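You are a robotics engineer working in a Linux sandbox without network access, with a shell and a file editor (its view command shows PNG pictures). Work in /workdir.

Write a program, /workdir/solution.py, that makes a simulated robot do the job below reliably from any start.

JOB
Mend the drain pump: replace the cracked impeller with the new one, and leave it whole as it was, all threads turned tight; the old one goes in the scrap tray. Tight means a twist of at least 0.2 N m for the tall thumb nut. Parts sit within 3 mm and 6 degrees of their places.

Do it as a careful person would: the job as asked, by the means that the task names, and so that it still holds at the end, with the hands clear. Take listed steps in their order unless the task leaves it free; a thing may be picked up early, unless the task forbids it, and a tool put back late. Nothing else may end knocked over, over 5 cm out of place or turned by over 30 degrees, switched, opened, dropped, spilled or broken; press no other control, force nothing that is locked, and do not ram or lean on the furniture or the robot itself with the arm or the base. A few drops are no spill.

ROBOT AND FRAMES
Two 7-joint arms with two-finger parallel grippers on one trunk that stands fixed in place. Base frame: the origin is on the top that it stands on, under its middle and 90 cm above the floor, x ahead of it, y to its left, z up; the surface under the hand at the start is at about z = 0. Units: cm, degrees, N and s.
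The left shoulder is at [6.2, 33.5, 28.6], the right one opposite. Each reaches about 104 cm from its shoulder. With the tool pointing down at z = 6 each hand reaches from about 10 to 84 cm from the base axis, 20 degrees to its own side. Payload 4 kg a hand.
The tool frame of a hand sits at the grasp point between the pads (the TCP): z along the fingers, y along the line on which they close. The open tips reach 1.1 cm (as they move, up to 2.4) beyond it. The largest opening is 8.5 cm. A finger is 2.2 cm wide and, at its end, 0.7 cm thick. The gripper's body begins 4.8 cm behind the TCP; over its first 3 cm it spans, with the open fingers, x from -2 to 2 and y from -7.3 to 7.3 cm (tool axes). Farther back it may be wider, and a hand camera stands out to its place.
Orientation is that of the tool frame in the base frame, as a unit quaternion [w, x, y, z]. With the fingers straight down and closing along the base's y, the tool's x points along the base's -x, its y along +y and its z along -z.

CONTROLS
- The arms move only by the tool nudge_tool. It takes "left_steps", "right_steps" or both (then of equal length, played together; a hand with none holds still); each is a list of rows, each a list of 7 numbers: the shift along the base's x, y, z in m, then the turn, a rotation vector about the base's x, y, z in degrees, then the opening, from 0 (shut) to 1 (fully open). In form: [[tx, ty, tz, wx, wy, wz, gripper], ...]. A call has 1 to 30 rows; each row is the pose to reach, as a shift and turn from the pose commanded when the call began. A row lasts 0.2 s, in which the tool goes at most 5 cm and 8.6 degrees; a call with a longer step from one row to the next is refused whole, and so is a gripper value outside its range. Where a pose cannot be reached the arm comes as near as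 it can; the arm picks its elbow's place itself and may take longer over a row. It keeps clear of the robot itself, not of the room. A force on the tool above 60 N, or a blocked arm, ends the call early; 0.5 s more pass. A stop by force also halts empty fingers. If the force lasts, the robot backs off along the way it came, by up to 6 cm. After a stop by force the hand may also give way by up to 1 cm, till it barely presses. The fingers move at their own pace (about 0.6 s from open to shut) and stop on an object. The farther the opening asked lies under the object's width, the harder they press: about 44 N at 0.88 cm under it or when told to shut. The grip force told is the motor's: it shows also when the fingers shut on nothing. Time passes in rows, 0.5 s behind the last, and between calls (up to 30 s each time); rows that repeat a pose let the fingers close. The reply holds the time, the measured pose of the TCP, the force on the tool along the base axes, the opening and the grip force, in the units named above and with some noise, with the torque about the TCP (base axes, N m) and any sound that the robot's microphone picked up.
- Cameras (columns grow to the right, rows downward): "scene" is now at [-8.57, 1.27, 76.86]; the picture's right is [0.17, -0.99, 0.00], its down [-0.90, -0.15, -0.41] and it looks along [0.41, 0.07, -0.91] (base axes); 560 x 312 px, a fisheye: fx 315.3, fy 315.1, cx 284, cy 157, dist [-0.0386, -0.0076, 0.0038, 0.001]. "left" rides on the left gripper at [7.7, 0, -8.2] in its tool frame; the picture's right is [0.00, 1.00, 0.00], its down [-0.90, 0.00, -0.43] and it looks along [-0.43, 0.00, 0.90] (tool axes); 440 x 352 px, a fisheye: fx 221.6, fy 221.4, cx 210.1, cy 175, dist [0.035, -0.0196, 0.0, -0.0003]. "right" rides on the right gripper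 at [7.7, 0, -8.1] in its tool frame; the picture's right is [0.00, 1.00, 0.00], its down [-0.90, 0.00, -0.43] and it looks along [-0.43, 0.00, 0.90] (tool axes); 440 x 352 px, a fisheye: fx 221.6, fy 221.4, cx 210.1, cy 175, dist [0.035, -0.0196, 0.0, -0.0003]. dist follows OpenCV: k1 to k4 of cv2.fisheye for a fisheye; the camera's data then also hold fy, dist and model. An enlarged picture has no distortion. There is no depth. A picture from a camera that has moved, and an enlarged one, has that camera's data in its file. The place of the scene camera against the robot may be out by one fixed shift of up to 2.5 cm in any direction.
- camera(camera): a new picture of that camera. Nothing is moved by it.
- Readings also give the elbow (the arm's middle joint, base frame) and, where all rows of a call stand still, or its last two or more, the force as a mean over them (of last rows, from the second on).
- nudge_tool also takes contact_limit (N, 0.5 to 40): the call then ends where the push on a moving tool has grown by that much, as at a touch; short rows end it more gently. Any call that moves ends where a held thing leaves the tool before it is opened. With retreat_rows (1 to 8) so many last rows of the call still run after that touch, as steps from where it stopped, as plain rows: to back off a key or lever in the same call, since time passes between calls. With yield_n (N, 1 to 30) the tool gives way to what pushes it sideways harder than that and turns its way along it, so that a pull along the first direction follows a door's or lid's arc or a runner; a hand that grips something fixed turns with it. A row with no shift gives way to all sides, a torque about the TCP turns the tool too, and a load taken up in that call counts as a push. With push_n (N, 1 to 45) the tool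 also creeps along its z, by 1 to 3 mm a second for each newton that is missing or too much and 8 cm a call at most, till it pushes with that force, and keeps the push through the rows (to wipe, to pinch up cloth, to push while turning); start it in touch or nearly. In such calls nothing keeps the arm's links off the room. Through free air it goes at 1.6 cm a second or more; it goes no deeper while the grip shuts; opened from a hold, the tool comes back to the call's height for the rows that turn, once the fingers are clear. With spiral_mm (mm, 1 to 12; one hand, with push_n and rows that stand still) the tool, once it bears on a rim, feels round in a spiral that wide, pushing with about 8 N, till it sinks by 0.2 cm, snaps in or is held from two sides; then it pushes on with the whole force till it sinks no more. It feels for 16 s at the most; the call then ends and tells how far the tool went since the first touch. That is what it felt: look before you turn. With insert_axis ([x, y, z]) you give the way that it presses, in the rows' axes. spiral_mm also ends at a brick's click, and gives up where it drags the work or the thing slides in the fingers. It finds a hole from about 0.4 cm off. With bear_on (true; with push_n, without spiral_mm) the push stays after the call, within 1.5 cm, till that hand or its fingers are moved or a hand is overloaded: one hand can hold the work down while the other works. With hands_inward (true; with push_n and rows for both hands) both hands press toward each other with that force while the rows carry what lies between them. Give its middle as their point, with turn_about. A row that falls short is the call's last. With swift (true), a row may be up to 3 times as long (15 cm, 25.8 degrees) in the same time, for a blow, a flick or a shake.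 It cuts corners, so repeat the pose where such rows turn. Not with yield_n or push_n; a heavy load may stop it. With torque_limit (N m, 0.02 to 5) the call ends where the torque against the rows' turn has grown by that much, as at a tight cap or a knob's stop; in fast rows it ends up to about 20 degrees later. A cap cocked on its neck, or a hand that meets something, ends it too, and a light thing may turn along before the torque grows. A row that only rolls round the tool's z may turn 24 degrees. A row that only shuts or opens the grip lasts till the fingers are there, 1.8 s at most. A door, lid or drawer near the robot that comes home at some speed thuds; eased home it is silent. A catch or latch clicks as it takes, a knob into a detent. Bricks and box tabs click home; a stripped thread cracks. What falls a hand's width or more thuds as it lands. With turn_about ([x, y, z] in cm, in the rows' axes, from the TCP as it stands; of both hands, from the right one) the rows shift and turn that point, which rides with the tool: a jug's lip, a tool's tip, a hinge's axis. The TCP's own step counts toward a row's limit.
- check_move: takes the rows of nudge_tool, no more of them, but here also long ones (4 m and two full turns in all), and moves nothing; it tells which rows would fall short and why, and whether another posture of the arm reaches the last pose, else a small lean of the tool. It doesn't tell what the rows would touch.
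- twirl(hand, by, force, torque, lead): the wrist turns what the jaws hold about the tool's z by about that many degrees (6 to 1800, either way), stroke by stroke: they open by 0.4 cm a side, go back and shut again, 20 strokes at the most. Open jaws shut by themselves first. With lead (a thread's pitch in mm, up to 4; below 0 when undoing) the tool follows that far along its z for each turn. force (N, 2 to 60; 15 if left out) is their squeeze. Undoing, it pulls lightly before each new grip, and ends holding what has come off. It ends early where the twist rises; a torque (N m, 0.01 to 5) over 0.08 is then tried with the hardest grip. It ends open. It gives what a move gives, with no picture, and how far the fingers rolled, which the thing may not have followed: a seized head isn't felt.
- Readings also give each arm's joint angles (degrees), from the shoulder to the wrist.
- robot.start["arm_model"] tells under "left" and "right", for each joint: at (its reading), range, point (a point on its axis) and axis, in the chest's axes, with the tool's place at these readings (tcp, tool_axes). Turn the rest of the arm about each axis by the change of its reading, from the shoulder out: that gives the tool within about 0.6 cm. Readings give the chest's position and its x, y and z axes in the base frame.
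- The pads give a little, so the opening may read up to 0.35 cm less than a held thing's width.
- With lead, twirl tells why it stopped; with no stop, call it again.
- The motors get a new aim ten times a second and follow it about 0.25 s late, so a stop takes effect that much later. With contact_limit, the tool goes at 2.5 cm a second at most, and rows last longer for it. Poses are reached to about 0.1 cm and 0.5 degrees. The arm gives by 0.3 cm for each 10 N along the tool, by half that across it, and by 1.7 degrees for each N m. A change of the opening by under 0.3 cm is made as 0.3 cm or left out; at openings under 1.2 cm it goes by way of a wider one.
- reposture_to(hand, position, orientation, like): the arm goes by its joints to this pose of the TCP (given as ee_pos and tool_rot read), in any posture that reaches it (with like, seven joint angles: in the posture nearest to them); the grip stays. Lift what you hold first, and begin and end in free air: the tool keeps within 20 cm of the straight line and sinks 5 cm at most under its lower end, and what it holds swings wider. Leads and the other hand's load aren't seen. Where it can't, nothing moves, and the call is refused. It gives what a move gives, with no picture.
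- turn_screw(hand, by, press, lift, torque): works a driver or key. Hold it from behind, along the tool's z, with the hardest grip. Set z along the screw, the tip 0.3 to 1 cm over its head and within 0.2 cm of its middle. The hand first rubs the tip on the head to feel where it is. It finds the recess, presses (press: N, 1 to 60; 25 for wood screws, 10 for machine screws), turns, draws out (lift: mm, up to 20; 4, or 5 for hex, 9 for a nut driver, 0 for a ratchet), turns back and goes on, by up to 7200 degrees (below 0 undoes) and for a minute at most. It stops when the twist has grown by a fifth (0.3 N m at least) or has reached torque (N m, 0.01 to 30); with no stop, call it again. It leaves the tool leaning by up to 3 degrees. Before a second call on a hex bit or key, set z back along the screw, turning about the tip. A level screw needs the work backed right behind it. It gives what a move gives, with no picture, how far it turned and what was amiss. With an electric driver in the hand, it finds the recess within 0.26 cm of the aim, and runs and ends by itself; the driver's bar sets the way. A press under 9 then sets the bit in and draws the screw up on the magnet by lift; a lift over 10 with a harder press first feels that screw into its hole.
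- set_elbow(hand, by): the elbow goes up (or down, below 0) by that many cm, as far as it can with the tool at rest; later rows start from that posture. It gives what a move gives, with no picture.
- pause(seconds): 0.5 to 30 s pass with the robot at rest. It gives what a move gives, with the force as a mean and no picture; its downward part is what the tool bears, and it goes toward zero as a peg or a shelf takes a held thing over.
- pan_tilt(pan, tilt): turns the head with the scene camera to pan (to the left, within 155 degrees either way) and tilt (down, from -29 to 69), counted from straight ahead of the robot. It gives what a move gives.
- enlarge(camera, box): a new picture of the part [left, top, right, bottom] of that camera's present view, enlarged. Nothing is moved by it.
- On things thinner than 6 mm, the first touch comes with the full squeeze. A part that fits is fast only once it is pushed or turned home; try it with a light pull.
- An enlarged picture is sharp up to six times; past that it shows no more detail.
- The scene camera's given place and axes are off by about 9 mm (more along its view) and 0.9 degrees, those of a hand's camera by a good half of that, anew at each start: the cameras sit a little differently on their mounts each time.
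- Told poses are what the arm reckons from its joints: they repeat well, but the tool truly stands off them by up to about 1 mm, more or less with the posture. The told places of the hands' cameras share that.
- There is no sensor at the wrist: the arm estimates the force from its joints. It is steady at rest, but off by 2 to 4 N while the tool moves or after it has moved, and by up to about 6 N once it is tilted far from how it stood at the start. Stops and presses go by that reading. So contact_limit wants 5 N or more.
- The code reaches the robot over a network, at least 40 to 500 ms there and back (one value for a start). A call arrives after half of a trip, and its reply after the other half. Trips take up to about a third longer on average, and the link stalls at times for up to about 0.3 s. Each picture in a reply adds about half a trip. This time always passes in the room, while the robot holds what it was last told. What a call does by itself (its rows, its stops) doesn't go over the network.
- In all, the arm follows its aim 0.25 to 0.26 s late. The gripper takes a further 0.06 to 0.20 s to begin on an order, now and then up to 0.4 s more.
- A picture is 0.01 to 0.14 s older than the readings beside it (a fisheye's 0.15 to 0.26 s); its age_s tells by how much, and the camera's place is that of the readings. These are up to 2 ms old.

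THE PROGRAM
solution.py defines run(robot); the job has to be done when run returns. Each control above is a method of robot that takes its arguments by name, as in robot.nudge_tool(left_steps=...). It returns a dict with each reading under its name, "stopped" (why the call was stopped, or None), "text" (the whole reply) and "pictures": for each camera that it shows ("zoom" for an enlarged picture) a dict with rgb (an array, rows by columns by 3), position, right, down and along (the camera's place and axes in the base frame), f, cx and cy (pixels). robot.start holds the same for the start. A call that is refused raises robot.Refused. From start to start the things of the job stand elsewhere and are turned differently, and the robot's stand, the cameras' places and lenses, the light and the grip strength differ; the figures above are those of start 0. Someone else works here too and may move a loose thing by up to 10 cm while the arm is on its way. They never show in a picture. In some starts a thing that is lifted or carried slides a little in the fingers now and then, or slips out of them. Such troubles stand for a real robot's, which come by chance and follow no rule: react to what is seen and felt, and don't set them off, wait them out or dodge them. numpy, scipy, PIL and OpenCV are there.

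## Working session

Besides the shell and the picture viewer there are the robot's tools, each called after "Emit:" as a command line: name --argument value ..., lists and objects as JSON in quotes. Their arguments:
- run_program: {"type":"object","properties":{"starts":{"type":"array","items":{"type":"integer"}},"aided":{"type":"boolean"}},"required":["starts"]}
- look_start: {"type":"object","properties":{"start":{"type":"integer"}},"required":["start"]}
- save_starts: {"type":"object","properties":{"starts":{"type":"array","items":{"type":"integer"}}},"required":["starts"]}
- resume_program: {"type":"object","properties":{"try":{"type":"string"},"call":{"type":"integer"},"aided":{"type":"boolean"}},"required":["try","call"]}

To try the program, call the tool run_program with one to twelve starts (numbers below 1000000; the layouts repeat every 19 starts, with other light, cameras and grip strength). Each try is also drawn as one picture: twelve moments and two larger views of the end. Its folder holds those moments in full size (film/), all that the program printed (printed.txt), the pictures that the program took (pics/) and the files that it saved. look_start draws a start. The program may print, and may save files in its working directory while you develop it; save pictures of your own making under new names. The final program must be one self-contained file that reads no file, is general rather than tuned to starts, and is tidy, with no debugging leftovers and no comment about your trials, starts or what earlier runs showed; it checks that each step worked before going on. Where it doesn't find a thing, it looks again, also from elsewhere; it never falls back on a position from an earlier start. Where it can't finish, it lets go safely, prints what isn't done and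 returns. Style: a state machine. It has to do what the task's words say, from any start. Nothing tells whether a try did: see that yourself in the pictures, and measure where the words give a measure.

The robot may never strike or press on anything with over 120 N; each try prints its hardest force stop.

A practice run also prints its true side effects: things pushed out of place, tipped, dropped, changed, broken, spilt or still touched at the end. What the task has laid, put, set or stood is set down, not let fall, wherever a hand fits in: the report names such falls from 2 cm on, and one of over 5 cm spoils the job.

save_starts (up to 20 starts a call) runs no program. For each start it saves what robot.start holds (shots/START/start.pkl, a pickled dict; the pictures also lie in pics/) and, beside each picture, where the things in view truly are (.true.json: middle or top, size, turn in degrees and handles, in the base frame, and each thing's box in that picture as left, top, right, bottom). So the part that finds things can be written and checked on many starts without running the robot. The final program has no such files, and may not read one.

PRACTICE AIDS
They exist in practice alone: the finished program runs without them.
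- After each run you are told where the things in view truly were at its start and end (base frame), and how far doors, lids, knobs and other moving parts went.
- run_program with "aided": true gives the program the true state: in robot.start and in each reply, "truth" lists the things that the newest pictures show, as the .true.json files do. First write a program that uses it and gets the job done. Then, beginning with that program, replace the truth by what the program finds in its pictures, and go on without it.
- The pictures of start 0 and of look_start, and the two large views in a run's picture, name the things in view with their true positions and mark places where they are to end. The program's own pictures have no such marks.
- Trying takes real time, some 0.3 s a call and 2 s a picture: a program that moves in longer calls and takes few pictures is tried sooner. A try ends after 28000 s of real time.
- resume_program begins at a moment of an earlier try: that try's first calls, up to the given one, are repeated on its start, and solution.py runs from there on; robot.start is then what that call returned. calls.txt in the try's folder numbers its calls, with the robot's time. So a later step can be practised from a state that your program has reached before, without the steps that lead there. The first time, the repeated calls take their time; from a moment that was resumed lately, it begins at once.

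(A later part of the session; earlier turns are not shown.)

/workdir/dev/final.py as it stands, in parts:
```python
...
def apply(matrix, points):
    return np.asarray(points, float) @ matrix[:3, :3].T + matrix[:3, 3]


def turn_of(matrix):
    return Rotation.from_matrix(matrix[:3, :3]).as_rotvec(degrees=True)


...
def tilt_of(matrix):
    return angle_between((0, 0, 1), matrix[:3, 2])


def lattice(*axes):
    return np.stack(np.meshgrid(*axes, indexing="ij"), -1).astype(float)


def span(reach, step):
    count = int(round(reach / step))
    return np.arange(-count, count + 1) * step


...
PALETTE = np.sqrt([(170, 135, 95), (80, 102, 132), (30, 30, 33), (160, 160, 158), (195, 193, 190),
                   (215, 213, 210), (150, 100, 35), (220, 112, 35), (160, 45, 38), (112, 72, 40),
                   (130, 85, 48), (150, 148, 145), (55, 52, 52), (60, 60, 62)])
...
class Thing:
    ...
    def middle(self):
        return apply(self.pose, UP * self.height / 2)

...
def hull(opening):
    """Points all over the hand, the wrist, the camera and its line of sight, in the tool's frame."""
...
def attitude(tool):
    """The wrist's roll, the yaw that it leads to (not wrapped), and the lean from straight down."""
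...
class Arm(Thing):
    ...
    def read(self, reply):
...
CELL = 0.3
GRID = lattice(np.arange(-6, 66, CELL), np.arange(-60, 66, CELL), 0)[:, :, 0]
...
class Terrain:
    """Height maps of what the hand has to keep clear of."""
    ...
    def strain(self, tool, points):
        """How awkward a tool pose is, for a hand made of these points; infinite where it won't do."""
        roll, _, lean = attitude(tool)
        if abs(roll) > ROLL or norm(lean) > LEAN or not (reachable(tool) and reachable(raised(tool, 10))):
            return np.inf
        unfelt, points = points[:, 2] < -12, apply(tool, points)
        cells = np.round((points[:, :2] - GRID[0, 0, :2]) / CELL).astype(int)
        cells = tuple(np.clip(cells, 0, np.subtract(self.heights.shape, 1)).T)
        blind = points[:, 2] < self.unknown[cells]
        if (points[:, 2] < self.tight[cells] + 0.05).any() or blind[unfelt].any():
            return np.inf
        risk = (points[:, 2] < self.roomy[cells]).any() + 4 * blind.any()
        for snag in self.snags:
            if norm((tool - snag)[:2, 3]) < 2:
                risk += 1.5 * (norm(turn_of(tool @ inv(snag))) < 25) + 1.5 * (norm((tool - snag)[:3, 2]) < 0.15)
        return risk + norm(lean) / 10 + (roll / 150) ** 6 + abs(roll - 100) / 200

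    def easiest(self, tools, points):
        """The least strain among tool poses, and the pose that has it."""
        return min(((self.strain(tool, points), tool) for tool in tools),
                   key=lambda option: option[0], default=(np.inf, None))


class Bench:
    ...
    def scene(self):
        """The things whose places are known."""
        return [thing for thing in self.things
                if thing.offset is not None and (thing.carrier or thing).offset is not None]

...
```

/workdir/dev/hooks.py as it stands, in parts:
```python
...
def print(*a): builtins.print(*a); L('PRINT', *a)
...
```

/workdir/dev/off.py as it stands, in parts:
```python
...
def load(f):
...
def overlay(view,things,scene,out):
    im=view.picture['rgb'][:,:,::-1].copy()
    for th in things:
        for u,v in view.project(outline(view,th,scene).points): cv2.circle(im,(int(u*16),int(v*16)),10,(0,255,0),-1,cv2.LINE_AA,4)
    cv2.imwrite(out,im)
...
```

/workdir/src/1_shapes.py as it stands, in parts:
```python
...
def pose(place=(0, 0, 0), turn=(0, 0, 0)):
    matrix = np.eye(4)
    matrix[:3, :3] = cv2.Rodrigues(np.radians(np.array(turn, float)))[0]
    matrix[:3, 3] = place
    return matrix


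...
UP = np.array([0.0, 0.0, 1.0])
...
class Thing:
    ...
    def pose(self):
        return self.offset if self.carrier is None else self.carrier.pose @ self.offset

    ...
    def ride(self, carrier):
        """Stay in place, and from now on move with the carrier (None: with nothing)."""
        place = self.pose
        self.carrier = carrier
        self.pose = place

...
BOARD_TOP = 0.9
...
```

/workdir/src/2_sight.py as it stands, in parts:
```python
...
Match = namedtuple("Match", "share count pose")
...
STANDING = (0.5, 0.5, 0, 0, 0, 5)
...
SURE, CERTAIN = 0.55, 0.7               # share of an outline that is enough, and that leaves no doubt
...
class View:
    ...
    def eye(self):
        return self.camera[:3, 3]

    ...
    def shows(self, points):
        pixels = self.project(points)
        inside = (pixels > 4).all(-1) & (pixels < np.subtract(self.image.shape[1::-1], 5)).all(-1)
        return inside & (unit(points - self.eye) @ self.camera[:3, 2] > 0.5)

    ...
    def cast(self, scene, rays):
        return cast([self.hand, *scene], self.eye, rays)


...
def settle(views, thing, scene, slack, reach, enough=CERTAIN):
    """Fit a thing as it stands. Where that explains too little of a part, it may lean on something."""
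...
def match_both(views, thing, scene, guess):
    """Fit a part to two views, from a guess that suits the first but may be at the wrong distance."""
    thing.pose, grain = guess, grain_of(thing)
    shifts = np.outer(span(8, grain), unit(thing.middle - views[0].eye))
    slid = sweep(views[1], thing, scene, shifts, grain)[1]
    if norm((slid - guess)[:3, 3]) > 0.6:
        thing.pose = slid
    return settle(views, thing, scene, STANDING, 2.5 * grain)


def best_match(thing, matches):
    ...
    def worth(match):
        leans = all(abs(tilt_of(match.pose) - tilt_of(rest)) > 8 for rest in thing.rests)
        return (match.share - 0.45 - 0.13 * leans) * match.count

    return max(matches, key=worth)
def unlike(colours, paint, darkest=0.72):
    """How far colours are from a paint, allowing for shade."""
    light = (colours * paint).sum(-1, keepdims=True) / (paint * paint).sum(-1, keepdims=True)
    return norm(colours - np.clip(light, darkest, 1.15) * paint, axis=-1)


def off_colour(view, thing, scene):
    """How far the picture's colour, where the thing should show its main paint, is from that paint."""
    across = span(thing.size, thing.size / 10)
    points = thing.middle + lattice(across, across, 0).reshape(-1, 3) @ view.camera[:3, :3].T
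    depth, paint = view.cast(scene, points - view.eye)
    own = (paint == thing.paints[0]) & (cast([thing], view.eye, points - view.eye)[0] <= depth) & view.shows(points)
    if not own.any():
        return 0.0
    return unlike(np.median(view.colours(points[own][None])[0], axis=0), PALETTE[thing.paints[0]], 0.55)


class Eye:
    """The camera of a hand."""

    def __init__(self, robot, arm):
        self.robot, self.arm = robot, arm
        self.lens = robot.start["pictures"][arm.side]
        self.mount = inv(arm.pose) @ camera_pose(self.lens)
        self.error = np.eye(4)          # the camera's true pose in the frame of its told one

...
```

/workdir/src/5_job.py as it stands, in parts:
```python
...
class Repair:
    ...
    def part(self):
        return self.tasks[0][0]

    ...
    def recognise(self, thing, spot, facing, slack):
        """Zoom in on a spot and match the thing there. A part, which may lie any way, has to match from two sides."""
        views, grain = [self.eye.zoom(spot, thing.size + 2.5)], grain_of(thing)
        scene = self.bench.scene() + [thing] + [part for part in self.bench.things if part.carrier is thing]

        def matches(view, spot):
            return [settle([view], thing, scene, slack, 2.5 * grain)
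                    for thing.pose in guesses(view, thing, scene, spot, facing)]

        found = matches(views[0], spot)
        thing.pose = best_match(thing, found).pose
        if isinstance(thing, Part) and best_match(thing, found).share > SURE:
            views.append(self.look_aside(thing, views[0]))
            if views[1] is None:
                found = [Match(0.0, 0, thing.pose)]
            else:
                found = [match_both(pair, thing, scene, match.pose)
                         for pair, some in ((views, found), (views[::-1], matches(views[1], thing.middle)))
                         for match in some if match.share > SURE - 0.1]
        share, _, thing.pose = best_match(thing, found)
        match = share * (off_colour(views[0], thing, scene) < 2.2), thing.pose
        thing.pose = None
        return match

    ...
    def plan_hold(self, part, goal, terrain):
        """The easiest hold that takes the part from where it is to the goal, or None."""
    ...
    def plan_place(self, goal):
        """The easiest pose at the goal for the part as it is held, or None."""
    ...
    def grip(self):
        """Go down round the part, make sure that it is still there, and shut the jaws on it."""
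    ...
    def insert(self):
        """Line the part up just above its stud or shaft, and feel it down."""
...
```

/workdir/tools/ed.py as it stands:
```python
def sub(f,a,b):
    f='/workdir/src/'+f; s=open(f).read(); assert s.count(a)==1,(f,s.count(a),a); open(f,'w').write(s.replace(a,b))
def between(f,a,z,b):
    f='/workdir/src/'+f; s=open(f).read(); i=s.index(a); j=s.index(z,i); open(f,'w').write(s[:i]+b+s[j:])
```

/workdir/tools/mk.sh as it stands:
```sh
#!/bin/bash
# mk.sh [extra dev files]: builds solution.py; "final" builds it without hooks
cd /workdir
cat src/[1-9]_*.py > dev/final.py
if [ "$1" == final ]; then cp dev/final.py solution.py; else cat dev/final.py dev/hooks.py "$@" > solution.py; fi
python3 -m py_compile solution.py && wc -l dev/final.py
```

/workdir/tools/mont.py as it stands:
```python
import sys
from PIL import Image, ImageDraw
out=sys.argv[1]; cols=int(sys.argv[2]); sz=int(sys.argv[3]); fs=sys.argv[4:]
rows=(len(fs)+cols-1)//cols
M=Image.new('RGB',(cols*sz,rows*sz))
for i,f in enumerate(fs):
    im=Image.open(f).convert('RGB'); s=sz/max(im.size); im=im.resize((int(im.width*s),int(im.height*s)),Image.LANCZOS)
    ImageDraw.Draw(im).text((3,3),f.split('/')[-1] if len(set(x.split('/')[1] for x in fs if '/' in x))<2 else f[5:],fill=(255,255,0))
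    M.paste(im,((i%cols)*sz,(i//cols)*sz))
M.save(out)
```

```bash
cd /workdir && sed -n 160,175p runs/014_start17/log.txt | sed -E 's/( [01]\.[0-9]{2}\/[0-9]+)+//' | cut -c1-220; grep -n "#297\|#298\|#296\|#295\|#294" runs/014_start17/log.txt | sed -E 's/( [01]\.[0-9]{2}\/[0-9]+)+//' | cut -c1-220; ls runs/014_start17/o05[5-9]* runs/014_start17/o06[01]* runs/014_start17/o29[4-7]*; python3 tools/mont.py v/m1.png 4 400 runs/014_start17/o05[6-9]* runs/014_start17/o06[01]* runs/014_start17/o29[67]*
```

```text
  #52 see thumb nut 3 True at [19.97 -1.96  3.2 ] yaw -20.0 tilt 0.0 | err [-0.03 -0.06 -0.  ] true yaw 1 tilt 0 cpu 0.1
   .136 t1090 6r [  0.12 -17.94   0.03] [-0.   0.3 -0.1] g8.5  -> p[32.03, -15.99, 29.94] F[-1.7, 2.2, -0.4] Tz-0.14 w8.52 J7 117 J3 -85
  #53 see thumb nut 1 False at [ 19.77 -10.4    3.2 ] yaw 120.0 tilt 0.0 | err [-1.23 -2.3   1.1 ] true yaw 89 tilt 90 cpu 0.1
  #54 see housing True at [ 33.23 -11.36   4.2 ] yaw -20.3 tilt 0.0 | err [0.03 0.04 0.  ] true yaw -20 tilt 0 cpu 0.1
  #55 see new impeller True at [ 24.55 -19.55   1.8 ] yaw -0.9 tilt 0.0 | err [ 0.15 -0.05 -0.  ] true yaw -1 tilt 0 cpu 0.2
   .140 t1093 5r [-10.     9.93  -0.01] [-0.1 -0.1  0.3] g8.5  -> p[22.07, -6.0, 30.0] F[-0.6, -0.9, 1.4] Tz-0.09 w8.52 J7 96 J3 -78
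  #57 recognise thumb nut 1 0.48 at [21.62 -5.82  3.47] yaw 62.5 tilt 150.0 | err [0.62 2.28 1.37] true yaw 89 tilt 90 cpu 7.0
   .144 t1110 14r [  8.89 -27.21 -12.88] [ -0.2  -0.  -97.8] g8.5  -> p[30.97, -33.27, 17.09] F[-0.9, 0.8, 1.7] Tz0.04 w8.52 J7 63 J3 -50
  #59 recognise thumb nut 1 0.35 at [ 23.28 -33.87  -0.44] yaw 152.5 tilt 12.5 | err [  2.28 -25.77  -2.54] true yaw 89 tilt 90 cpu 15.5
   .146 t1122 14r [-9.07 27.31 12.92] [-0.1  0.1 97.6] g8.5  -> p[21.9, -5.92, 29.99] F[-0.1, 1.2, 1.6] Tz-0.12 w8.52 J7 95 J3 -78
   .148 t1131 9r [ -2.03  25.98 -15.19] [  0.4  -0.1 -39.2] g8.5  -> p[19.88, 20.1, 14.8] F[0.1, 0.8, -0.4] Tz-0.1 w8.52 J7 33 J3 -41
  #61 recognise thumb nut 1 0.74 at [28.73 28.58  0.42] yaw -98.1 tilt 60.0 | err [-4.77  3.78 -2.78] true yaw 25 tilt 0 cpu 16.4
   .150 t1144 9r [  2.08 -26.11  15.19] [-0.2  0.2 38.9] g8.5  -> p[21.97, -6.05, 30.03] F[0.1, -0.1, 1.3] Tz-0.16 w8.52 J7 96 J3 -78
   .153 t1149 8r [  9.65   6.22 -16.4 ] [  0.   -0.  -49.8] g8.5  -> p[31.61, 0.17, 13.61] F[-0.8, 1.0, 1.5] Tz0.0 w8.52 J7 41 J3 -42
  #64 recognise shaft cap 0.83 at [22.82 -4.82  1.65] yaw 147.7 tilt 180.0 | err [ 0.02 -0.02 -0.05] true yaw 116 tilt 180 cpu 6.9
   .155 t1156 8r [-0.68 17.82 16.39] [-0.1  0.1 50. ] g8.5  -> p[30.88, 17.99, 30.04] F[-0.6, 0.0, 1.4] Tz0.04 w8.52 J7 86 J3 -53
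767:  #295 recognise thumb nut 3 0.88 at [36.54 -2.73  2.18] yaw 124.1 tilt 90.0 | err [ 0.14 -0.03  0.08] true yaw -57 tilt 90 cpu 9.9
769:  #296 see pump True at [27.01 11.45  5.4 ] yaw -0.9 tilt 0.0 | err [ 0.01 -0.05 -0.  ] true yaw -1 tilt 0 cpu 0.1
773:  #297 see thumb nut 3 True at [36.38 -2.69  2.18] yaw 124.4 tilt 90.0 | err [-0.02  0.01  0.08] true yaw -57 tilt 90 cpu 0.1
774:  #297 undisturbed True 
785:  #298 see scrap tray True at [22.55 30.59  2.3 ] yaw -0.9 tilt 0.0 | err [ 0.25  0.09 -0.  ] true yaw -1 tilt 0 cpu 0.1
runs/014_start17/o055_see_newimpeller.jpg
runs/014_start17/o056_whole.jpg
runs/014_start17/o057_recognise_thumbnut1.jpg
runs/014_start17/o059_recognise_thumbnut1.jpg
runs/014_start17/o061_recognise_thumbnut1.jpg
runs/014_start17/o295_recognise_thumbnut3.jpg
runs/014_start17/o296_see_pump.jpg
runs/014_start17/o297_see_thumbnut3.jpg
```

View /workdir/v/m1.png

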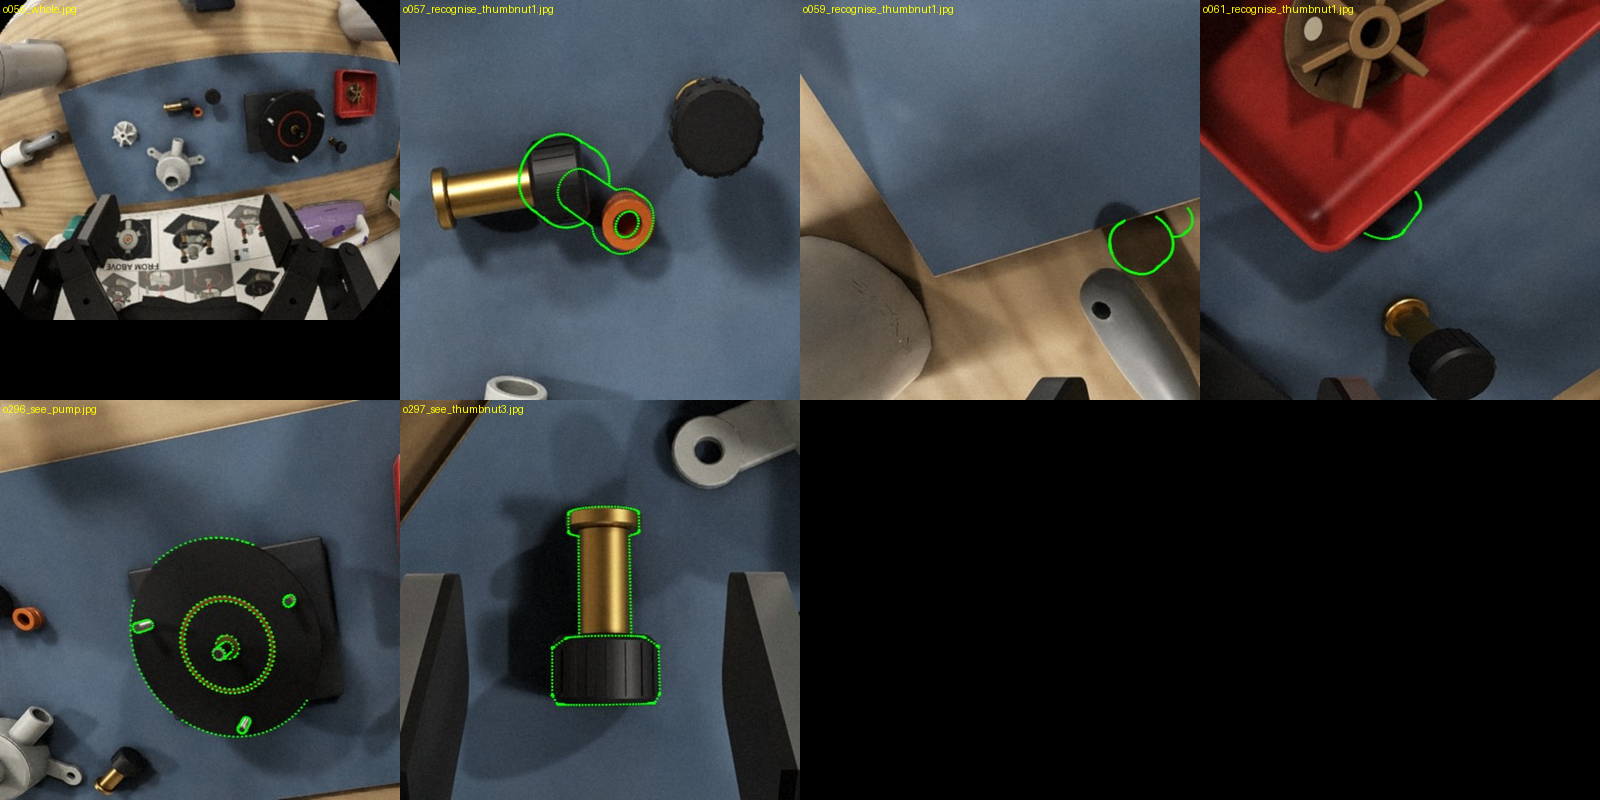

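```bash
cd /workdir && cp -r src src_v4 && cat > /tmp/e.py <<'EOF'
import sys; sys.path.insert(0,'tools')
from ed import *
between('2_sight.py','def off_colour(','class Eye:','''def shows_colours(views, thing, scene):
    """Whether the pictures show each of a thing's paints, where the model has it."""
    across, seen = span(thing.size, thing.size / 12), {paint: [] for paint in thing.paints}
    for view in views:
        points = thing.middle + lattice(across, across, 0).reshape(-1, 3) @ view.camera[:3, :3].T
        depth, paints = view.cast(scene, points - view.eye)
        own = (cast([thing], view.eye, points - view.eye)[0] <= depth) & view.shows(points)
        for paint in seen:
            seen[paint].extend(view.colours(points[None])[0][own & (paints == paint)])
    return all(len(colours) > 3 and unlike(np.median(colours, axis=0), PALETTE[paint], 0.55) < 2.2
               for paint, colours in seen.items())


''')
sub('5_job.py','''        match = share * (off_colour(views[0], thing, scene) < 2.2), thing.pose
''','''        match = share * (share > SURE and shows_colours(views, thing, scene)), thing.pose
''')
sub('2_sight.py','''        leans = all(abs(tilt_of(match.pose) - tilt_of(rest)) > 8 for rest in thing.rests)
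        return (match.share - 0.45 - 0.13 * leans) * match.count
''','''        leans = all(abs(tilt_of(match.pose) - tilt_of(rest)) > 8 for rest in thing.rests)
        return (match.share - 0.45 - 0.13 * leans) * match.count
''')
sub('2_sight.py','''    return settle(views, thing, scene, STANDING, 2.5 * grain)
''','''    match = settle(views, thing, scene, STANDING, 2.5 * grain)
    sunk = thing.middle[2] < min(thing.radius, thing.height / 2) - 0.3
    return Match(0.0, 0, match.pose) if sunk else match
''')
between('4_bench.py','        unfelt, points = points[:, 2] < -12','    def easiest','''        back, points = -points[:, 2], apply(tool, points)
        cells = np.round((points[:, :2] - GRID[0, 0, :2]) / CELL).astype(int)
        cells = tuple(np.clip(cells, 0, np.subtract(self.heights.shape, 1)).T)
        close, blind = points[:, 2] < self.roomy[cells], points[:, 2] < self.unknown[cells]
        if (points[:, 2] < self.tight[cells] + 0.05).any() or close[back > 4.5].any() or blind[back > 12].any():
            return np.inf
        snags = [snag for snag in self.snags if norm((tool - snag)[:2, 3]) < 2]
        alike = sum(norm(turn_of(tool @ inv(snag))) < 25 for snag in snags)
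        aligned = sum(norm((tool - snag)[:3, 2]) < 0.15 for snag in snags)
        risk = np.inf if alike > 1 else close.any() + 4 * blind.any() + 1.5 * (alike + aligned)
        return risk + norm(lean) / 10 + (roll / 150) ** 6 + abs(roll - 100) / 200

''')
EOF
python3 /tmp/e.py && tools/mk.sh && grep -n off_colour src/*.py dev/*.py | grep -v final.py; cat dev/t5.py; cat dev/off.py; cat dev/t3.py
```

```text
1480 dev/final.py
from off import *
R='/workdir/runs/013_start17/'
def test(n1,n2,name,tname,near):
    rep,v,p,N=load(R+f'p{n1:03d}.pkl'); _,v2,_,_=load(R+f'p{n2:03d}.pkl'); th=N[name]; th.offset=None; FITS.clear(); t0=time.time()
    x=min([x for x in p['truth'] if x['name']==tname],key=lambda x:norm(np.array(x['centre'])-near)); c=np.array(x['centre'])
    rep.look_aside=lambda *a: v2
    sh,P=rep.recognise(th,c+[0.4,-0.3,0],0,STANDING); th.pose=P
    print(n1,n2,name,'%.2f'%sh,th.middle-c,round(tilt_of(P)),x['tilt'],'%.1fs'%(time.time()-t0),'angle %.0f'%angle_between(v.eye-c,v2.eye-c),' '.join(FITS[-14:]))
    overlay(v,[th],rep.bench.scene(),f'/workdir/v/t{n1}.jpg'); overlay(v2,[th],rep.bench.scene(),f'/workdir/v/t{n2}.jpg')
test(25,26,'shaft cap','shaft cap',0); test(37,38,'shaft cap','shaft cap',0); test(190,191,'shaft cap','shaft cap',0); test(176,177,'shaft cap','shaft cap',0)
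test(13,52,'thumb nut 1','tall thumb nut',(30,-7,3))
test(210,211,'new impeller','new impeller',0)
# offline helpers: rebuild a Repair from a stored picture
from final import *
import final, pickle,time,sys,glob,re
np.set_printoptions(precision=2,suppress=True,linewidth=170)
class R: pass
_st=pickle.load(open('/workdir/shots/0/start.pkl','rb'))
def load(f):
    p=pickle.load(open(f,'rb')); rob=R(); rob.start=_st
    rep=Repair(rob); b=rep.bench; arm=rep.arm
    arm.pose=p['tool']; arm.width=p['width']
    arm.solids=[Block(VAGUE,*(np.sort(bl,axis=0)+[[-0.1],[0.1]])) for bl in hand_blocks(arm.width)]
    names={t.name:t for t in b.things}; names['hand']=arm
    for n,(c,o) in p['state'].items():
        names[n].carrier=None if c is None else names[c]; names[n].offset=o
        if c=='hand': arm.load=names[n]
    if p['board'] is not None: b.board.solids=[Block(BLUE,*p['board'])]
    v=View(p['picture'],p['camera'],arm); rep.eye.zoom=lambda *a: v; rep.eye.whole=lambda: v
    return rep,v,p,names
def overlay(view,things,scene,out):
    im=view.picture['rgb'][:,:,::-1].copy()
    for th in things:
        for u,v in view.project(outline(view,th,scene).points): cv2.circle(im,(int(u*16),int(v*16)),10,(0,255,0),-1,cv2.LINE_AA,4)
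    cv2.imwrite(out,im)
FITS=[]
_fit=final.fit
def _f2(*a):
    r=_fit(*a); FITS.append('%.2f/%d'%r); return r
final.fit=_f2
def yaw(t): return round(np.degrees(np.arctan2(t.pose[1,0],t.pose[0,0])),1)
from off import *
from multiprocessing import Pool
R='/workdir/runs/012_start17/'
def job(a):
    name,ri,at,ya=a
    rep,v,p,N=load(R+'p002.pkl'); th=N[name]; b=rep.bench
    th.pose=pose((*at,BOARD_TOP),(0,0,ya))@th.rests[ri]
    t0=time.time(); T=Terrain(b,th); th.tipped=True; goal=SEAT
    ways=[(goal,th.grips[0])]+[(PARK,g) for g in th.grips]
    for g,th.grip in ways:
        h=rep.plan_hold(th,g,T)
        if h is not None: break
    else: return f'{name} tilt {tilt_of(th.pose):.0f} at {at} yaw {ya}: NONE {time.time()-t0:.0f}s'
    tool=th.pose@h; t00=tilt_of(th.pose); rep.arm.pose=tool; th.ride(rep.arm); rep.arm.load=th
    pl=rep.plan_place(g)
    s1=T.strain(tool,hull(th.grip.gape)); t2=pl@h
    tipc=apply(h,tip(th.grip.width)*UP)
    return f'{name} tilt {t00:.0f} at {at} yaw {ya}: {g} endwise {th.grip.endwise} pick lean {norm(attitude(tool)[2]):.0f} strain {s1:.1f} tip {tipc} -> tilt {tilt_of(pl):.0f} lean {norm(attitude(t2)[2]):.0f} at {pl[:2,3]} strain {T.strain(t2,hull(th.grip.gape)):.1f} {time.time()-t0:.0f}s'
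J=[]
for name,ris,ats in (('thumb nut 1',(1,2),((26,-3),(28,2),(35,-25))),('shaft cap',(2,3),((20,-10),(35,-25),(37,3)))):
    for ri in ris:
        for at in ats:
            for ya in ((0,90,180,270) if ri==ris[0] or (name=='housing' and ri==4) else (0,)): J.append((name,ri,at,ya))
for r in Pool(2).imap(job,J): print(r,flush=True)
```

```bash
cd /workdir/dev && cat > t6.py <<'EOF'
from off import *
from multiprocessing import Pool
R='/workdir/runs/014_start17/'
def job(a):
    n,name,old,at=a
    try: rep,v,p,N=load(R+f'p{n-1:03d}.pkl'); _,v2,p2,_=load(R+f'p{n:03d}.pkl')
    except Exception as e: return f'{n} skip'
    if v.picture.get('model')=='fisheye': return None
    if norm((p['tool']-p2['tool'])[:3,3])<3: return None
    th=N[name]; th.carrier=None; th.offset=None; t0=time.time()
    rep.look_aside=lambda *a: v2
    ray=v.camera[:3,2]; spot=v.eye+ray*(BOARD_TOP+th.height/2-v.eye[2])/ray[2]
    sh,P=rep.recognise(th,spot,0,STANDING); th.pose=P
    return f'{n} {name} old {old} new {sh:.2f} at {th.middle} tilt {tilt_of(P):.0f} (old {at})'
J=[]
for l in open(R+'log.txt'):
    m=re.match(r'\s+#(\d+) recognise (thumb nut \d|shaft cap|housing|new impeller|cracked impeller) ([\d.]+) .* at (\[.*?\]).*(\| err.*) cpu',l)
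    if m and float(m[3])>0.55: J.append((int(m[1]),m[2],m[3],m[4]+m[5]))
for r in Pool(2).imap(job,J):
    if r: print(r,flush=True)
EOF
timeout 560 python3 t6.py
```

```text
13 thumb nut 1 old 0.77 new 0.00 at [40.2   1.26  2.3 ] tilt 102 (old [32.81  1.42  2.45]| err [0.01 0.02 0.35] true yaw 149 tilt 90)
28 thumb nut 1 old 0.73 new 0.00 at [30.63 -9.52  2.67] tilt 90 (old [ 21.76 -11.98   2.18]| err [ 0.06 -0.08  0.18] true yaw 141 tilt 85)
45 thumb nut 1 old 0.84 new 0.00 at [31.13 -7.54  3.69] tilt 0 (old [ 19.77 -10.4    3.2 ]| err [-0.03  0.   -0.  ] true yaw -45 tilt 0)
61 thumb nut 1 old 0.74 new 0.00 at [31.08 -7.69  3.69] tilt 0 (old [28.73 28.58  0.42]| err [-4.77  3.78 -2.78] true yaw 25 tilt 0)
64 shaft cap old 0.83 new 0.00 at [31.92 -7.78  2.14] tilt 0 (old [22.82 -4.82  1.65]| err [ 0.02 -0.02 -0.05] true yaw 116 tilt 180)
128 thumb nut 1 old 0.71 new 0.00 at [30.53  8.9   9.35] tilt 0 (old [29.44 29.12 -0.2 ]| err [-4.06  4.22 -3.4 ] true yaw 25 tilt 0)
156 thumb nut 1 old 0.64 new 0.00 at [50.96  4.3   2.3 ] tilt 0 (old [28.04 28.3  -0.53]| err [-5.46  3.4  -3.73] true yaw 25 tilt 0)
160 thumb nut 1 old 0.81 new 0.00 at [50.82  4.48  2.3 ] tilt 0 (old [21.02 -8.14  2.18]| err [ 0.02 -0.04  0.08] true yaw 88 tilt 90)
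173 new impeller old 0.84 new 0.00 at [32.64 21.83  3.1 ] tilt 104 (old [31.73 30.06  1.81]| err [-0.07 -0.04  0.01] true yaw 226 tilt 180)
188 new impeller old 0.97 new 0.00 at [42.81  1.21  1.85] tilt 108 (old [35.83 -0.67  2.06]| err [0.03 0.03 0.26] true yaw 157 tilt 180)
203 new impeller old 0.87 new 0.00 at [41.79  1.6   2.2 ] tilt 104 (old [35.94 -1.26  3.38]| err [0.04 0.04 0.28] true yaw 260 tilt 102)
218 new impeller old 0.83 new 0.00 at [ 39.23 -33.38   3.1 ] tilt 104 (old [ 35.17 -26.35   1.82]| err [ 0.17 -0.05  0.02] true yaw -60 tilt 0)
234 thumb nut 2 old 0.75 new 0.00 at [39.96 16.44  2.18] tilt 90 (old [30.43 13.93  9.35]| err [ 0.03  0.13 -0.05] true yaw 25 tilt 0)
254 housing old 0.94 new 0.94 at [26.36 12.05 10.42] tilt 0 (old [26.36 12.05 10.43]| err [-0.04 -0.05  0.03] true yaw -23 tilt 0)
273 housing old 0.85 new 0.00 at [ 41.57 -15.23   3.02] tilt 118 (old [ 33.37 -12.13   4.2 ]| err [0.07 0.07 0.  ] true yaw -59 tilt 0)
288 thumb nut 3 old 0.65 new 0.00 at [28.94  8.03  8.96] tilt 60 (old [36.53 -2.75  2.18]| err [ 0.13 -0.05  0.08] true yaw -57 tilt 90)
295 thumb nut 3 old 0.88 new 0.00 at [43.06 -1.37  2.43] tilt 30 (old [36.54 -2.73  2.18]| err [ 0.14 -0.03  0.08] true yaw -57 tilt 90)
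368 new impeller old 0.98 new 0.00 at [31.32  7.48  9.25] tilt 104 (old [24.88  2.72  2.58]| err [0.08 0.02 0.28] true yaw 169 tilt 163)
383 new impeller old 0.89 new 0.00 at [31.03 -7.46  4.22] tilt 0 (old [18.63 -0.6   1.98]| err [0.03 0.   0.18] true yaw 43 tilt 180)
398 new impeller old 0.99 new 0.00 at [ 42.63 -17.72   0.9 ] tilt 0 (old [ 31.72 -22.46   2.05]| err [0.12 0.04 0.25] true yaw 60 tilt 180)
413 new impeller old 0.75 new 0.00 at [42.51  0.04  0.9 ] tilt 0 (old [26.39  1.52  1.82]| err [ 0.09 -0.08  0.02] true yaw 179 tilt 0)
```

```bash
cd /workdir/dev && python3 - <<'EOF'
s=open('t6.py').read()
s=s.replace("ray=v.camera[:3,2];","q=v.picture; hh,ww=q['rgb'].shape[:2]; ray=v.camera[:3,:3]@[(ww/2-q['cx'])/q['f'],(hh/2-q['cy'])/q['f'],1];")
open('t6.py','w').write(s)
EOF
python3 -c "
import pickle;p=pickle.load(open('/workdir/runs/014_start17/p012.pkl','rb'));print({k:v for k,v in p['picture'].items() if k!='rgb'},p['picture']['rgb'].shape, p['tool'])
p=pickle.load(open('/workdir/runs/014_start17/p013.pkl','rb'));print({k:v for k,v in p['picture'].items() if k!='rgb'},p['picture']['rgb'].shape, p['tool'])"; grep -n "#1[0-3] " ../runs/014_start17/log.txt | cut -c1-80
```

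```text
{'position': array([24.46,  3.28, 38.14]), 'right': array([0.1742, 0.9847, 0.0031]), 'down': array([ 0.8885, -0.1586,  0.4306]), 'along': array([ 0.4245, -0.0722, -0.9026]), 'f': 1272.1, 'cx': 220.5, 'cy': 508.8, 'age_s': 0.217} (440, 440, 3) [[-9.84634253e-01  1.74628878e-01 -3.78095843e-04  3.20052181e+01]
 [ 1.74627036e-01  9.84630245e-01  2.94601401e-03  2.04648560e+00]
 [ 8.86743723e-04  2.83472055e-03 -9.99995589e-01  3.00085594e+01]
 [ 0.00000000e+00  0.00000000e+00  0.00000000e+00  1.00000000e+00]]
{'position': array([39.15, 12.17, 22.27]), 'right': array([0.9222, 0.3868, 0.002 ]), 'down': array([ 0.3474, -0.8306,  0.4353]), 'along': array([ 0.1701, -0.4007, -0.9004]), 'f': 623.6, 'cx': 559.8, 'cy': 300.5, 'age_s': 0.225} (440, 440, 3) [[-3.86390490e-01  9.22329487e-01  3.27206582e-03  4.22069978e+01]
 [ 9.22325196e-01  3.86400428e-01 -3.30799784e-03  5.11650135e+00]
 [-4.31539159e-03  1.73972984e-03 -9.99989175e-01  1.41783301e+01]
 [ 0.00000000e+00  0.00000000e+00  0.00000000e+00  1.00000000e+00]]
32:  #10 see new impeller True 0.98/878 at [ 24.55 -19.56   1.8 ] yaw -0.9 tilt 
35:  #13 recognise thumb nut 1 0.77 0.67/332 0.77/289 0.80/255 0.74/362 0.54/283
```

```bash
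cd /workdir/dev && timeout 560 python3 t6.py
```

```text
13 thumb nut 1 old 0.77 new 0.77 at [32.81  1.42  2.45] tilt 91 (old [32.81  1.42  2.45]| err [0.01 0.02 0.35] true yaw 149 tilt 90)
28 thumb nut 1 old 0.73 new 0.86 at [ 21.76 -11.92   2.09] tilt 84 (old [ 21.76 -11.98   2.18]| err [ 0.06 -0.08  0.18] true yaw 141 tilt 85)
45 thumb nut 1 old 0.84 new 0.88 at [ 19.77 -10.41   3.2 ] tilt 0 (old [ 19.77 -10.4    3.2 ]| err [-0.03  0.   -0.  ] true yaw -45 tilt 0)
61 thumb nut 1 old 0.74 new 0.00 at [27.25 30.04  4.93] tilt 90 (old [28.73 28.58  0.42]| err [-4.77  3.78 -2.78] true yaw 25 tilt 0)
64 shaft cap old 0.83 new 0.94 at [22.84 -4.79  1.82] tilt 178 (old [22.82 -4.82  1.65]| err [ 0.02 -0.02 -0.05] true yaw 116 tilt 180)
128 thumb nut 1 old 0.71 new 0.00 at [29.81 27.39 -0.63] tilt 37 (old [29.44 29.12 -0.2 ]| err [-4.06  4.22 -3.4 ] true yaw 25 tilt 0)
156 thumb nut 1 old 0.64 new 0.00 at [28.25 27.72 -0.15] tilt 26 (old [28.04 28.3  -0.53]| err [-5.46  3.4  -3.73] true yaw 25 tilt 0)
160 thumb nut 1 old 0.81 new 0.83 at [21.02 -8.14  2.15] tilt 90 (old [21.02 -8.14  2.18]| err [ 0.02 -0.04  0.08] true yaw 88 tilt 90)
173 new impeller old 0.84 new 0.84 at [31.73 30.06  1.81] tilt 180 (old [31.73 30.06  1.81]| err [-0.07 -0.04  0.01] true yaw 226 tilt 180)
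188 new impeller old 0.97 new 0.96 at [35.84 -0.67  2.06] tilt 179 (old [35.83 -0.67  2.06]| err [0.03 0.03 0.26] true yaw 157 tilt 180)
203 new impeller old 0.87 new 0.87 at [35.94 -1.26  3.38] tilt 102 (old [35.94 -1.26  3.38]| err [0.04 0.04 0.28] true yaw 260 tilt 102)
218 new impeller old 0.83 new 0.83 at [ 35.17 -26.35   1.82] tilt 1 (old [ 35.17 -26.35   1.82]| err [ 0.17 -0.05  0.02] true yaw -60 tilt 0)
234 thumb nut 2 old 0.75 new 0.00 at [29.11 12.29  2.74] tilt 30 (old [30.43 13.93  9.35]| err [ 0.03  0.13 -0.05] true yaw 25 tilt 0)
254 housing old 0.94 new 0.94 at [26.36 12.05 10.42] tilt 0 (old [26.36 12.05 10.43]| err [-0.04 -0.05  0.03] true yaw -23 tilt 0)
273 housing old 0.85 new 0.85 at [ 33.37 -12.13   4.2 ] tilt 0 (old [ 33.37 -12.13   4.2 ]| err [0.07 0.07 0.  ] true yaw -59 tilt 0)
288 thumb nut 3 old 0.65 new 0.66 at [36.53 -2.75  2.18] tilt 90 (old [36.53 -2.75  2.18]| err [ 0.13 -0.05  0.08] true yaw -57 tilt 90)
295 thumb nut 3 old 0.88 new 0.88 at [36.54 -2.73  2.18] tilt 90 (old [36.54 -2.73  2.18]| err [ 0.14 -0.03  0.08] true yaw -57 tilt 90)
368 new impeller old 0.98 new 0.98 at [24.88  2.72  2.58] tilt 160 (old [24.88  2.72  2.58]| err [0.08 0.02 0.28] true yaw 169 tilt 163)
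383 new impeller old 0.89 new 0.81 at [18.66 -0.61  1.83] tilt 179 (old [18.63 -0.6   1.98]| err [0.03 0.   0.18] true yaw 43 tilt 180)
398 new impeller old 0.99 new 0.99 at [ 31.71 -22.45   2.05] tilt 179 (old [ 31.72 -22.46   2.05]| err [0.12 0.04 0.25] true yaw 60 tilt 180)
413 new impeller old 0.75 new 0.78 at [26.38  1.52  1.87] tilt 2 (old [26.39  1.52  1.82]| err [ 0.09 -0.08  0.02] true yaw 179 tilt 0)
```

```bash
cd /workdir/dev && cat > t7.py <<'EOF'
from off import *
R='/workdir/runs/014_start17/'
n,name=234,'thumb nut 2'
rep,v,p,N=load(R+f'p{n-1:03d}.pkl'); _,v2,p2,_=load(R+f'p{n:03d}.pkl')
th=N[name]; th.carrier=None; th.offset=None
rep.look_aside=lambda *a: v2
q=v.picture; hh,ww=q['rgb'].shape[:2]; ray=v.camera[:3,:3]@[(ww/2-q['cx'])/q['f'],(hh/2-q['cy'])/q['f'],1]
bm=final.best_match
def b2(thing,ms):
    for m in ms: print('   ','%.2f'%m.share,m.count,apply(m.pose,UP*thing.height/2),round(tilt_of(m.pose)))
    print(); return bm(thing,ms)
final.best_match=b2
spot=v.eye+ray*(9.3-v.eye[2])/ray[2]; print(spot)
sh,P=rep.recognise(th,spot,0,STANDING); th.pose=P; print(sh,th.middle)
overlay(v,[th],rep.bench.scene(),f'/workdir/v/t1.jpg'); overlay(v2,[th],rep.bench.scene(),f'/workdir/v/t2.jpg')
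EOF
python3 t7.py; grep -n "#23[0-4] " ../runs/014_start17/log.txt | sed -E 's/( [01]\.[0-9]{2}\/[0-9]+)+//' | cut -c1-200; cd ..; python3 tools/mont.py v/m1.png 3 440 v/t1.jpg v/t2.jpg runs/014_start17/o234*
```

```text
[30.05 13.11  9.3 ]
    0.51 166 [28.04 13.62  9.48] 30
    0.36 217 [28.45 11.42  9.2 ] 120
    0.54 136 [28.25 12.79 10.47] 27
    0.68 98 [28.33 11.52  9.48] 30
    0.38 168 [30.16 12.74  8.33] 90
    0.26 152 [28.1  12.82  8.96] 60
    0.41 169 [28.72 14.17  8.96] 60

    0.51 166 [28.04 13.62  9.48] 30
    0.36 217 [28.45 11.42  9.2 ] 120
    0.54 136 [28.25 12.79 10.47] 27
    0.68 98 [28.33 11.52  9.48] 30
    0.38 168 [30.16 12.74  8.33] 90
    0.26 152 [28.1  12.82  8.96] 60
    0.41 169 [28.72 14.17  8.96] 60

    0.00 0 [29.11 12.29  2.74] 30
    0.40 295 [28.27 12.68 10.47] 27
    0.00 0 [29.05 10.37  5.22] 30
    0.41 182 [28.5  10.08 11.33] 30
    0.00 0 [27.54 13.59  4.84] 30

0.0 [29.11 12.29  2.74]
583:  #230 recognise thumb nut 2 0.45 at [28.26 26.38  3.2 ] yaw -20.0 tilt 0.0 | err [-2.14 12.58 -6.2 ] true yaw 25 tilt 0 cpu 4.9
584:  #231 recognise thumb nut 2 0.0 at [18.53 26.27  1.94] yaw -22.2 tilt 9.6 | err [-11.87  12.47  -7.46] true yaw 25 tilt 0 cpu 5.1
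585:  #232 recognise thumb nut 2 0.53 at [24.51  8.67  9.62] yaw -20.2 tilt 7.6 | err [-5.89 -5.13  0.22] true yaw 25 tilt 0 cpu 4.5
587:  #234 recognise thumb nut 2 0.75 at [30.43 13.93  9.35] yaw -20.0 tilt 0.0 | err [ 0.03  0.13 -0.05] true yaw 25 tilt 0 cpu 10.3
```

View /workdir/v/m1.png

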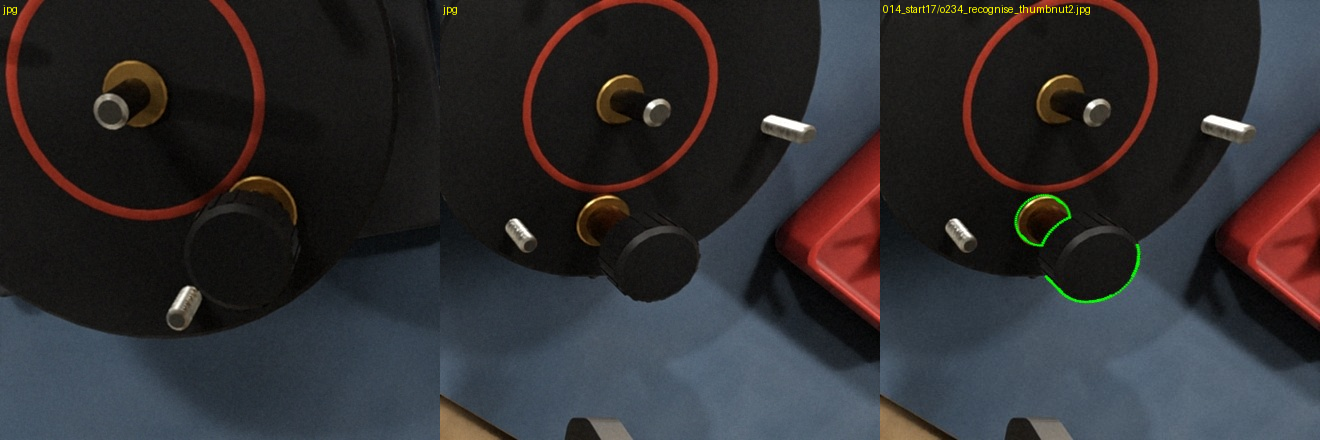

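```bash
cd /workdir/dev && cat > t8.py <<'EOF'
from off import *
from multiprocessing import Pool
def job(a):
    R,n,name,goal=a
    rep,v,p,N=load(R+f'p{n:03d}.pkl'); part=N[name]; b=rep.bench; t0=time.time()
    if part.offset is None: return 'unknown'
    rep.arm.load=None
    T=Terrain(b,part); h=rep.plan_hold(part,goal,T)
    if h is None: return f'{R[-8:]} {n} {name} {goal}: NONE'
    tool=part.pose@h; s1=T.strain(tool,hull(part.grip.gape)); rep.arm.pose=tool; part.ride(rep.arm); rep.arm.load=part
    pl=rep.plan_place(goal)
    if pl is None: return f'{R[-8:]} {n} {name} {goal}: NO PLACE'
    t2=pl@h
    return f'{R[-8:]} {n} {name} {goal}: lean {norm(attitude(tool)[2]):.0f} roll {attitude(tool)[0]:.0f} strain {s1:.1f} -> roll {attitude(t2)[0]:.0f} at {pl[:2,3]} strain {T.strain(t2,hull(part.grip.gape)):.1f} {time.time()-t0:.0f}s'
J=[]
for R in ('/workdir/runs/011_start12/','/workdir/runs/011_start3/'):
    pend=None
    for l in open(R+'log.txt'):
        m=re.match(r'== approach \[(thumb nut \d|shaft cap|housing|new impeller|cracked impeller) (.*?)\]',l)
        if m: pend=(m[1],m[2])
        m=re.match(r'\s+#(\d+) ',l)
        if m and pend: J.append((R,int(m[1]),*pend)); pend=None
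for r in Pool(2).imap(job,J):
    if r: print(r,flush=True)
EOF
timeout 560 python3 t8.py
```

```text
start12/ 13 thumb nut 1 set aside: lean 0 roll 60 strain inf -> roll 85 at [33.6 -2.4] strain 0.1 0s
start12/ 20 thumb nut 1 set aside: lean 0 roll 60 strain inf -> roll 85 at [33.6 -2.4] strain 0.1 0s
start12/ 25 thumb nut 2 set aside: lean 0 roll 60 strain 0.2 -> roll 85 at [40.8 -2.1] strain 0.1 0s
start12/ 31 thumb nut 3 set aside: lean 0 roll 60 strain 1.2 -> roll 90 at [40.8 -2.1] strain 0.1 0s
start12/ 37 housing set aside: lean 0 roll 102 strain 0.1 -> roll 89 at [ 40.5 -12.6] strain 0.1 1s
start12/ 43 shaft cap set aside: lean 0 roll 102 strain 1.1 -> roll 100 at [39. 24.] strain 0.1 1s
start12/ 49 cracked impeller put in the scrap tray: lean 0 roll 62 strain 1.2 -> roll 90 at [28.64 30.21] strain 1.1 1s
start12/ 56 new impeller fitted: lean 0 roll 92 strain 0.1 -> roll 61 at [33.53 11.06] strain 1.2 0s
start12/ 66 shaft cap fitted: lean 0 roll 100 strain 0.1 -> roll 101 at [33.53 11.08] strain 1.1 0s
start12/ 76 housing fitted: lean 0 roll 89 strain 0.1 -> roll 101 at [33.55 11.07] strain 0.1 0s
start12/ 86 thumb nut 3 fitted: lean 0 roll 98 strain 0.1 -> roll 60 at [31.29  6.22] strain 1.2 0s
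start12/ 98 thumb nut 2 fitted: lean 0 roll 63 strain 0.2 -> roll 60 at [31.26 15.94] strain 0.2 0s
start12/ 110 thumb nut 1 fitted: lean 0 roll 92 strain 0.1 -> roll 60 at [38.87 11.14] strain 1.2 0s
_start3/ 13 thumb nut 1 set aside: lean 0 roll 60 strain 1.2 -> roll 84 at [33.6 -2.4] strain 0.1 0s
_start3/ 20 thumb nut 1 set aside: lean 0 roll 60 strain 1.2 -> roll 85 at [33.6 -2.4] strain 0.1 0s
_start3/ 25 thumb nut 2 set aside: lean 0 roll 60 strain 0.2 -> roll 86 at [41.1 -2.1] strain 0.1 0s
_start3/ 34 thumb nut 2 set aside: lean 0 roll 60 strain 0.2 -> roll 85 at [40.8 -2.1] strain 0.1 0s
_start3/ 39 thumb nut 3 set aside: lean 0 roll 60 strain 1.2 -> roll 95 at [26.4 -2.1] strain 0.1 0s
_start3/ 49 thumb nut 3 set aside: lean 0 roll 60 strain 1.2 -> roll 95 at [26.4 -2.1] strain 0.1 0s
_start3/ 54 housing set aside: lean 0 roll 102 strain 0.1 -> roll 88 at [ 40.8 -12. ] strain 0.1 1s
_start3/ 60 shaft cap set aside: lean 0 roll 102 strain 1.1 -> roll 93 at [45.   7.5] strain 0.1 1s
_start3/ 66 cracked impeller put in the scrap tray: lean 0 roll 62 strain 1.2 -> roll 90 at [28.63 30.18] strain 1.1 0s
_start3/ 73 new impeller fitted: lean 0 roll 92 strain 0.1 -> roll 62 at [33.76 11.06] strain 1.2 0s
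_start3/ 83 shaft cap fitted: lean 0 roll 93 strain 0.1 -> roll 102 at [33.75 11.07] strain 1.1 0s
_start3/ 93 housing fitted: lean 0 roll 88 strain 0.1 -> roll 102 at [33.73 11.05] strain 0.1 0s
_start3/ 103 thumb nut 3 fitted: lean 0 roll 83 strain 0.1 -> roll 60 at [31.44  6.13] strain 1.2 0s
_start3/ 113 thumb nut 2 fitted: lean 0 roll 97 strain 0.1 -> roll 60 at [31.33 15.86] strain 0.2 0s
_start3/ 123 thumb nut 1 fitted: lean 0 roll 92 strain 0.1 -> roll 60 at [39.08 11.07] strain 1.2 0s
```

```bash
cd /workdir && tools/mk.sh
```

```text
1480 dev/final.py
```

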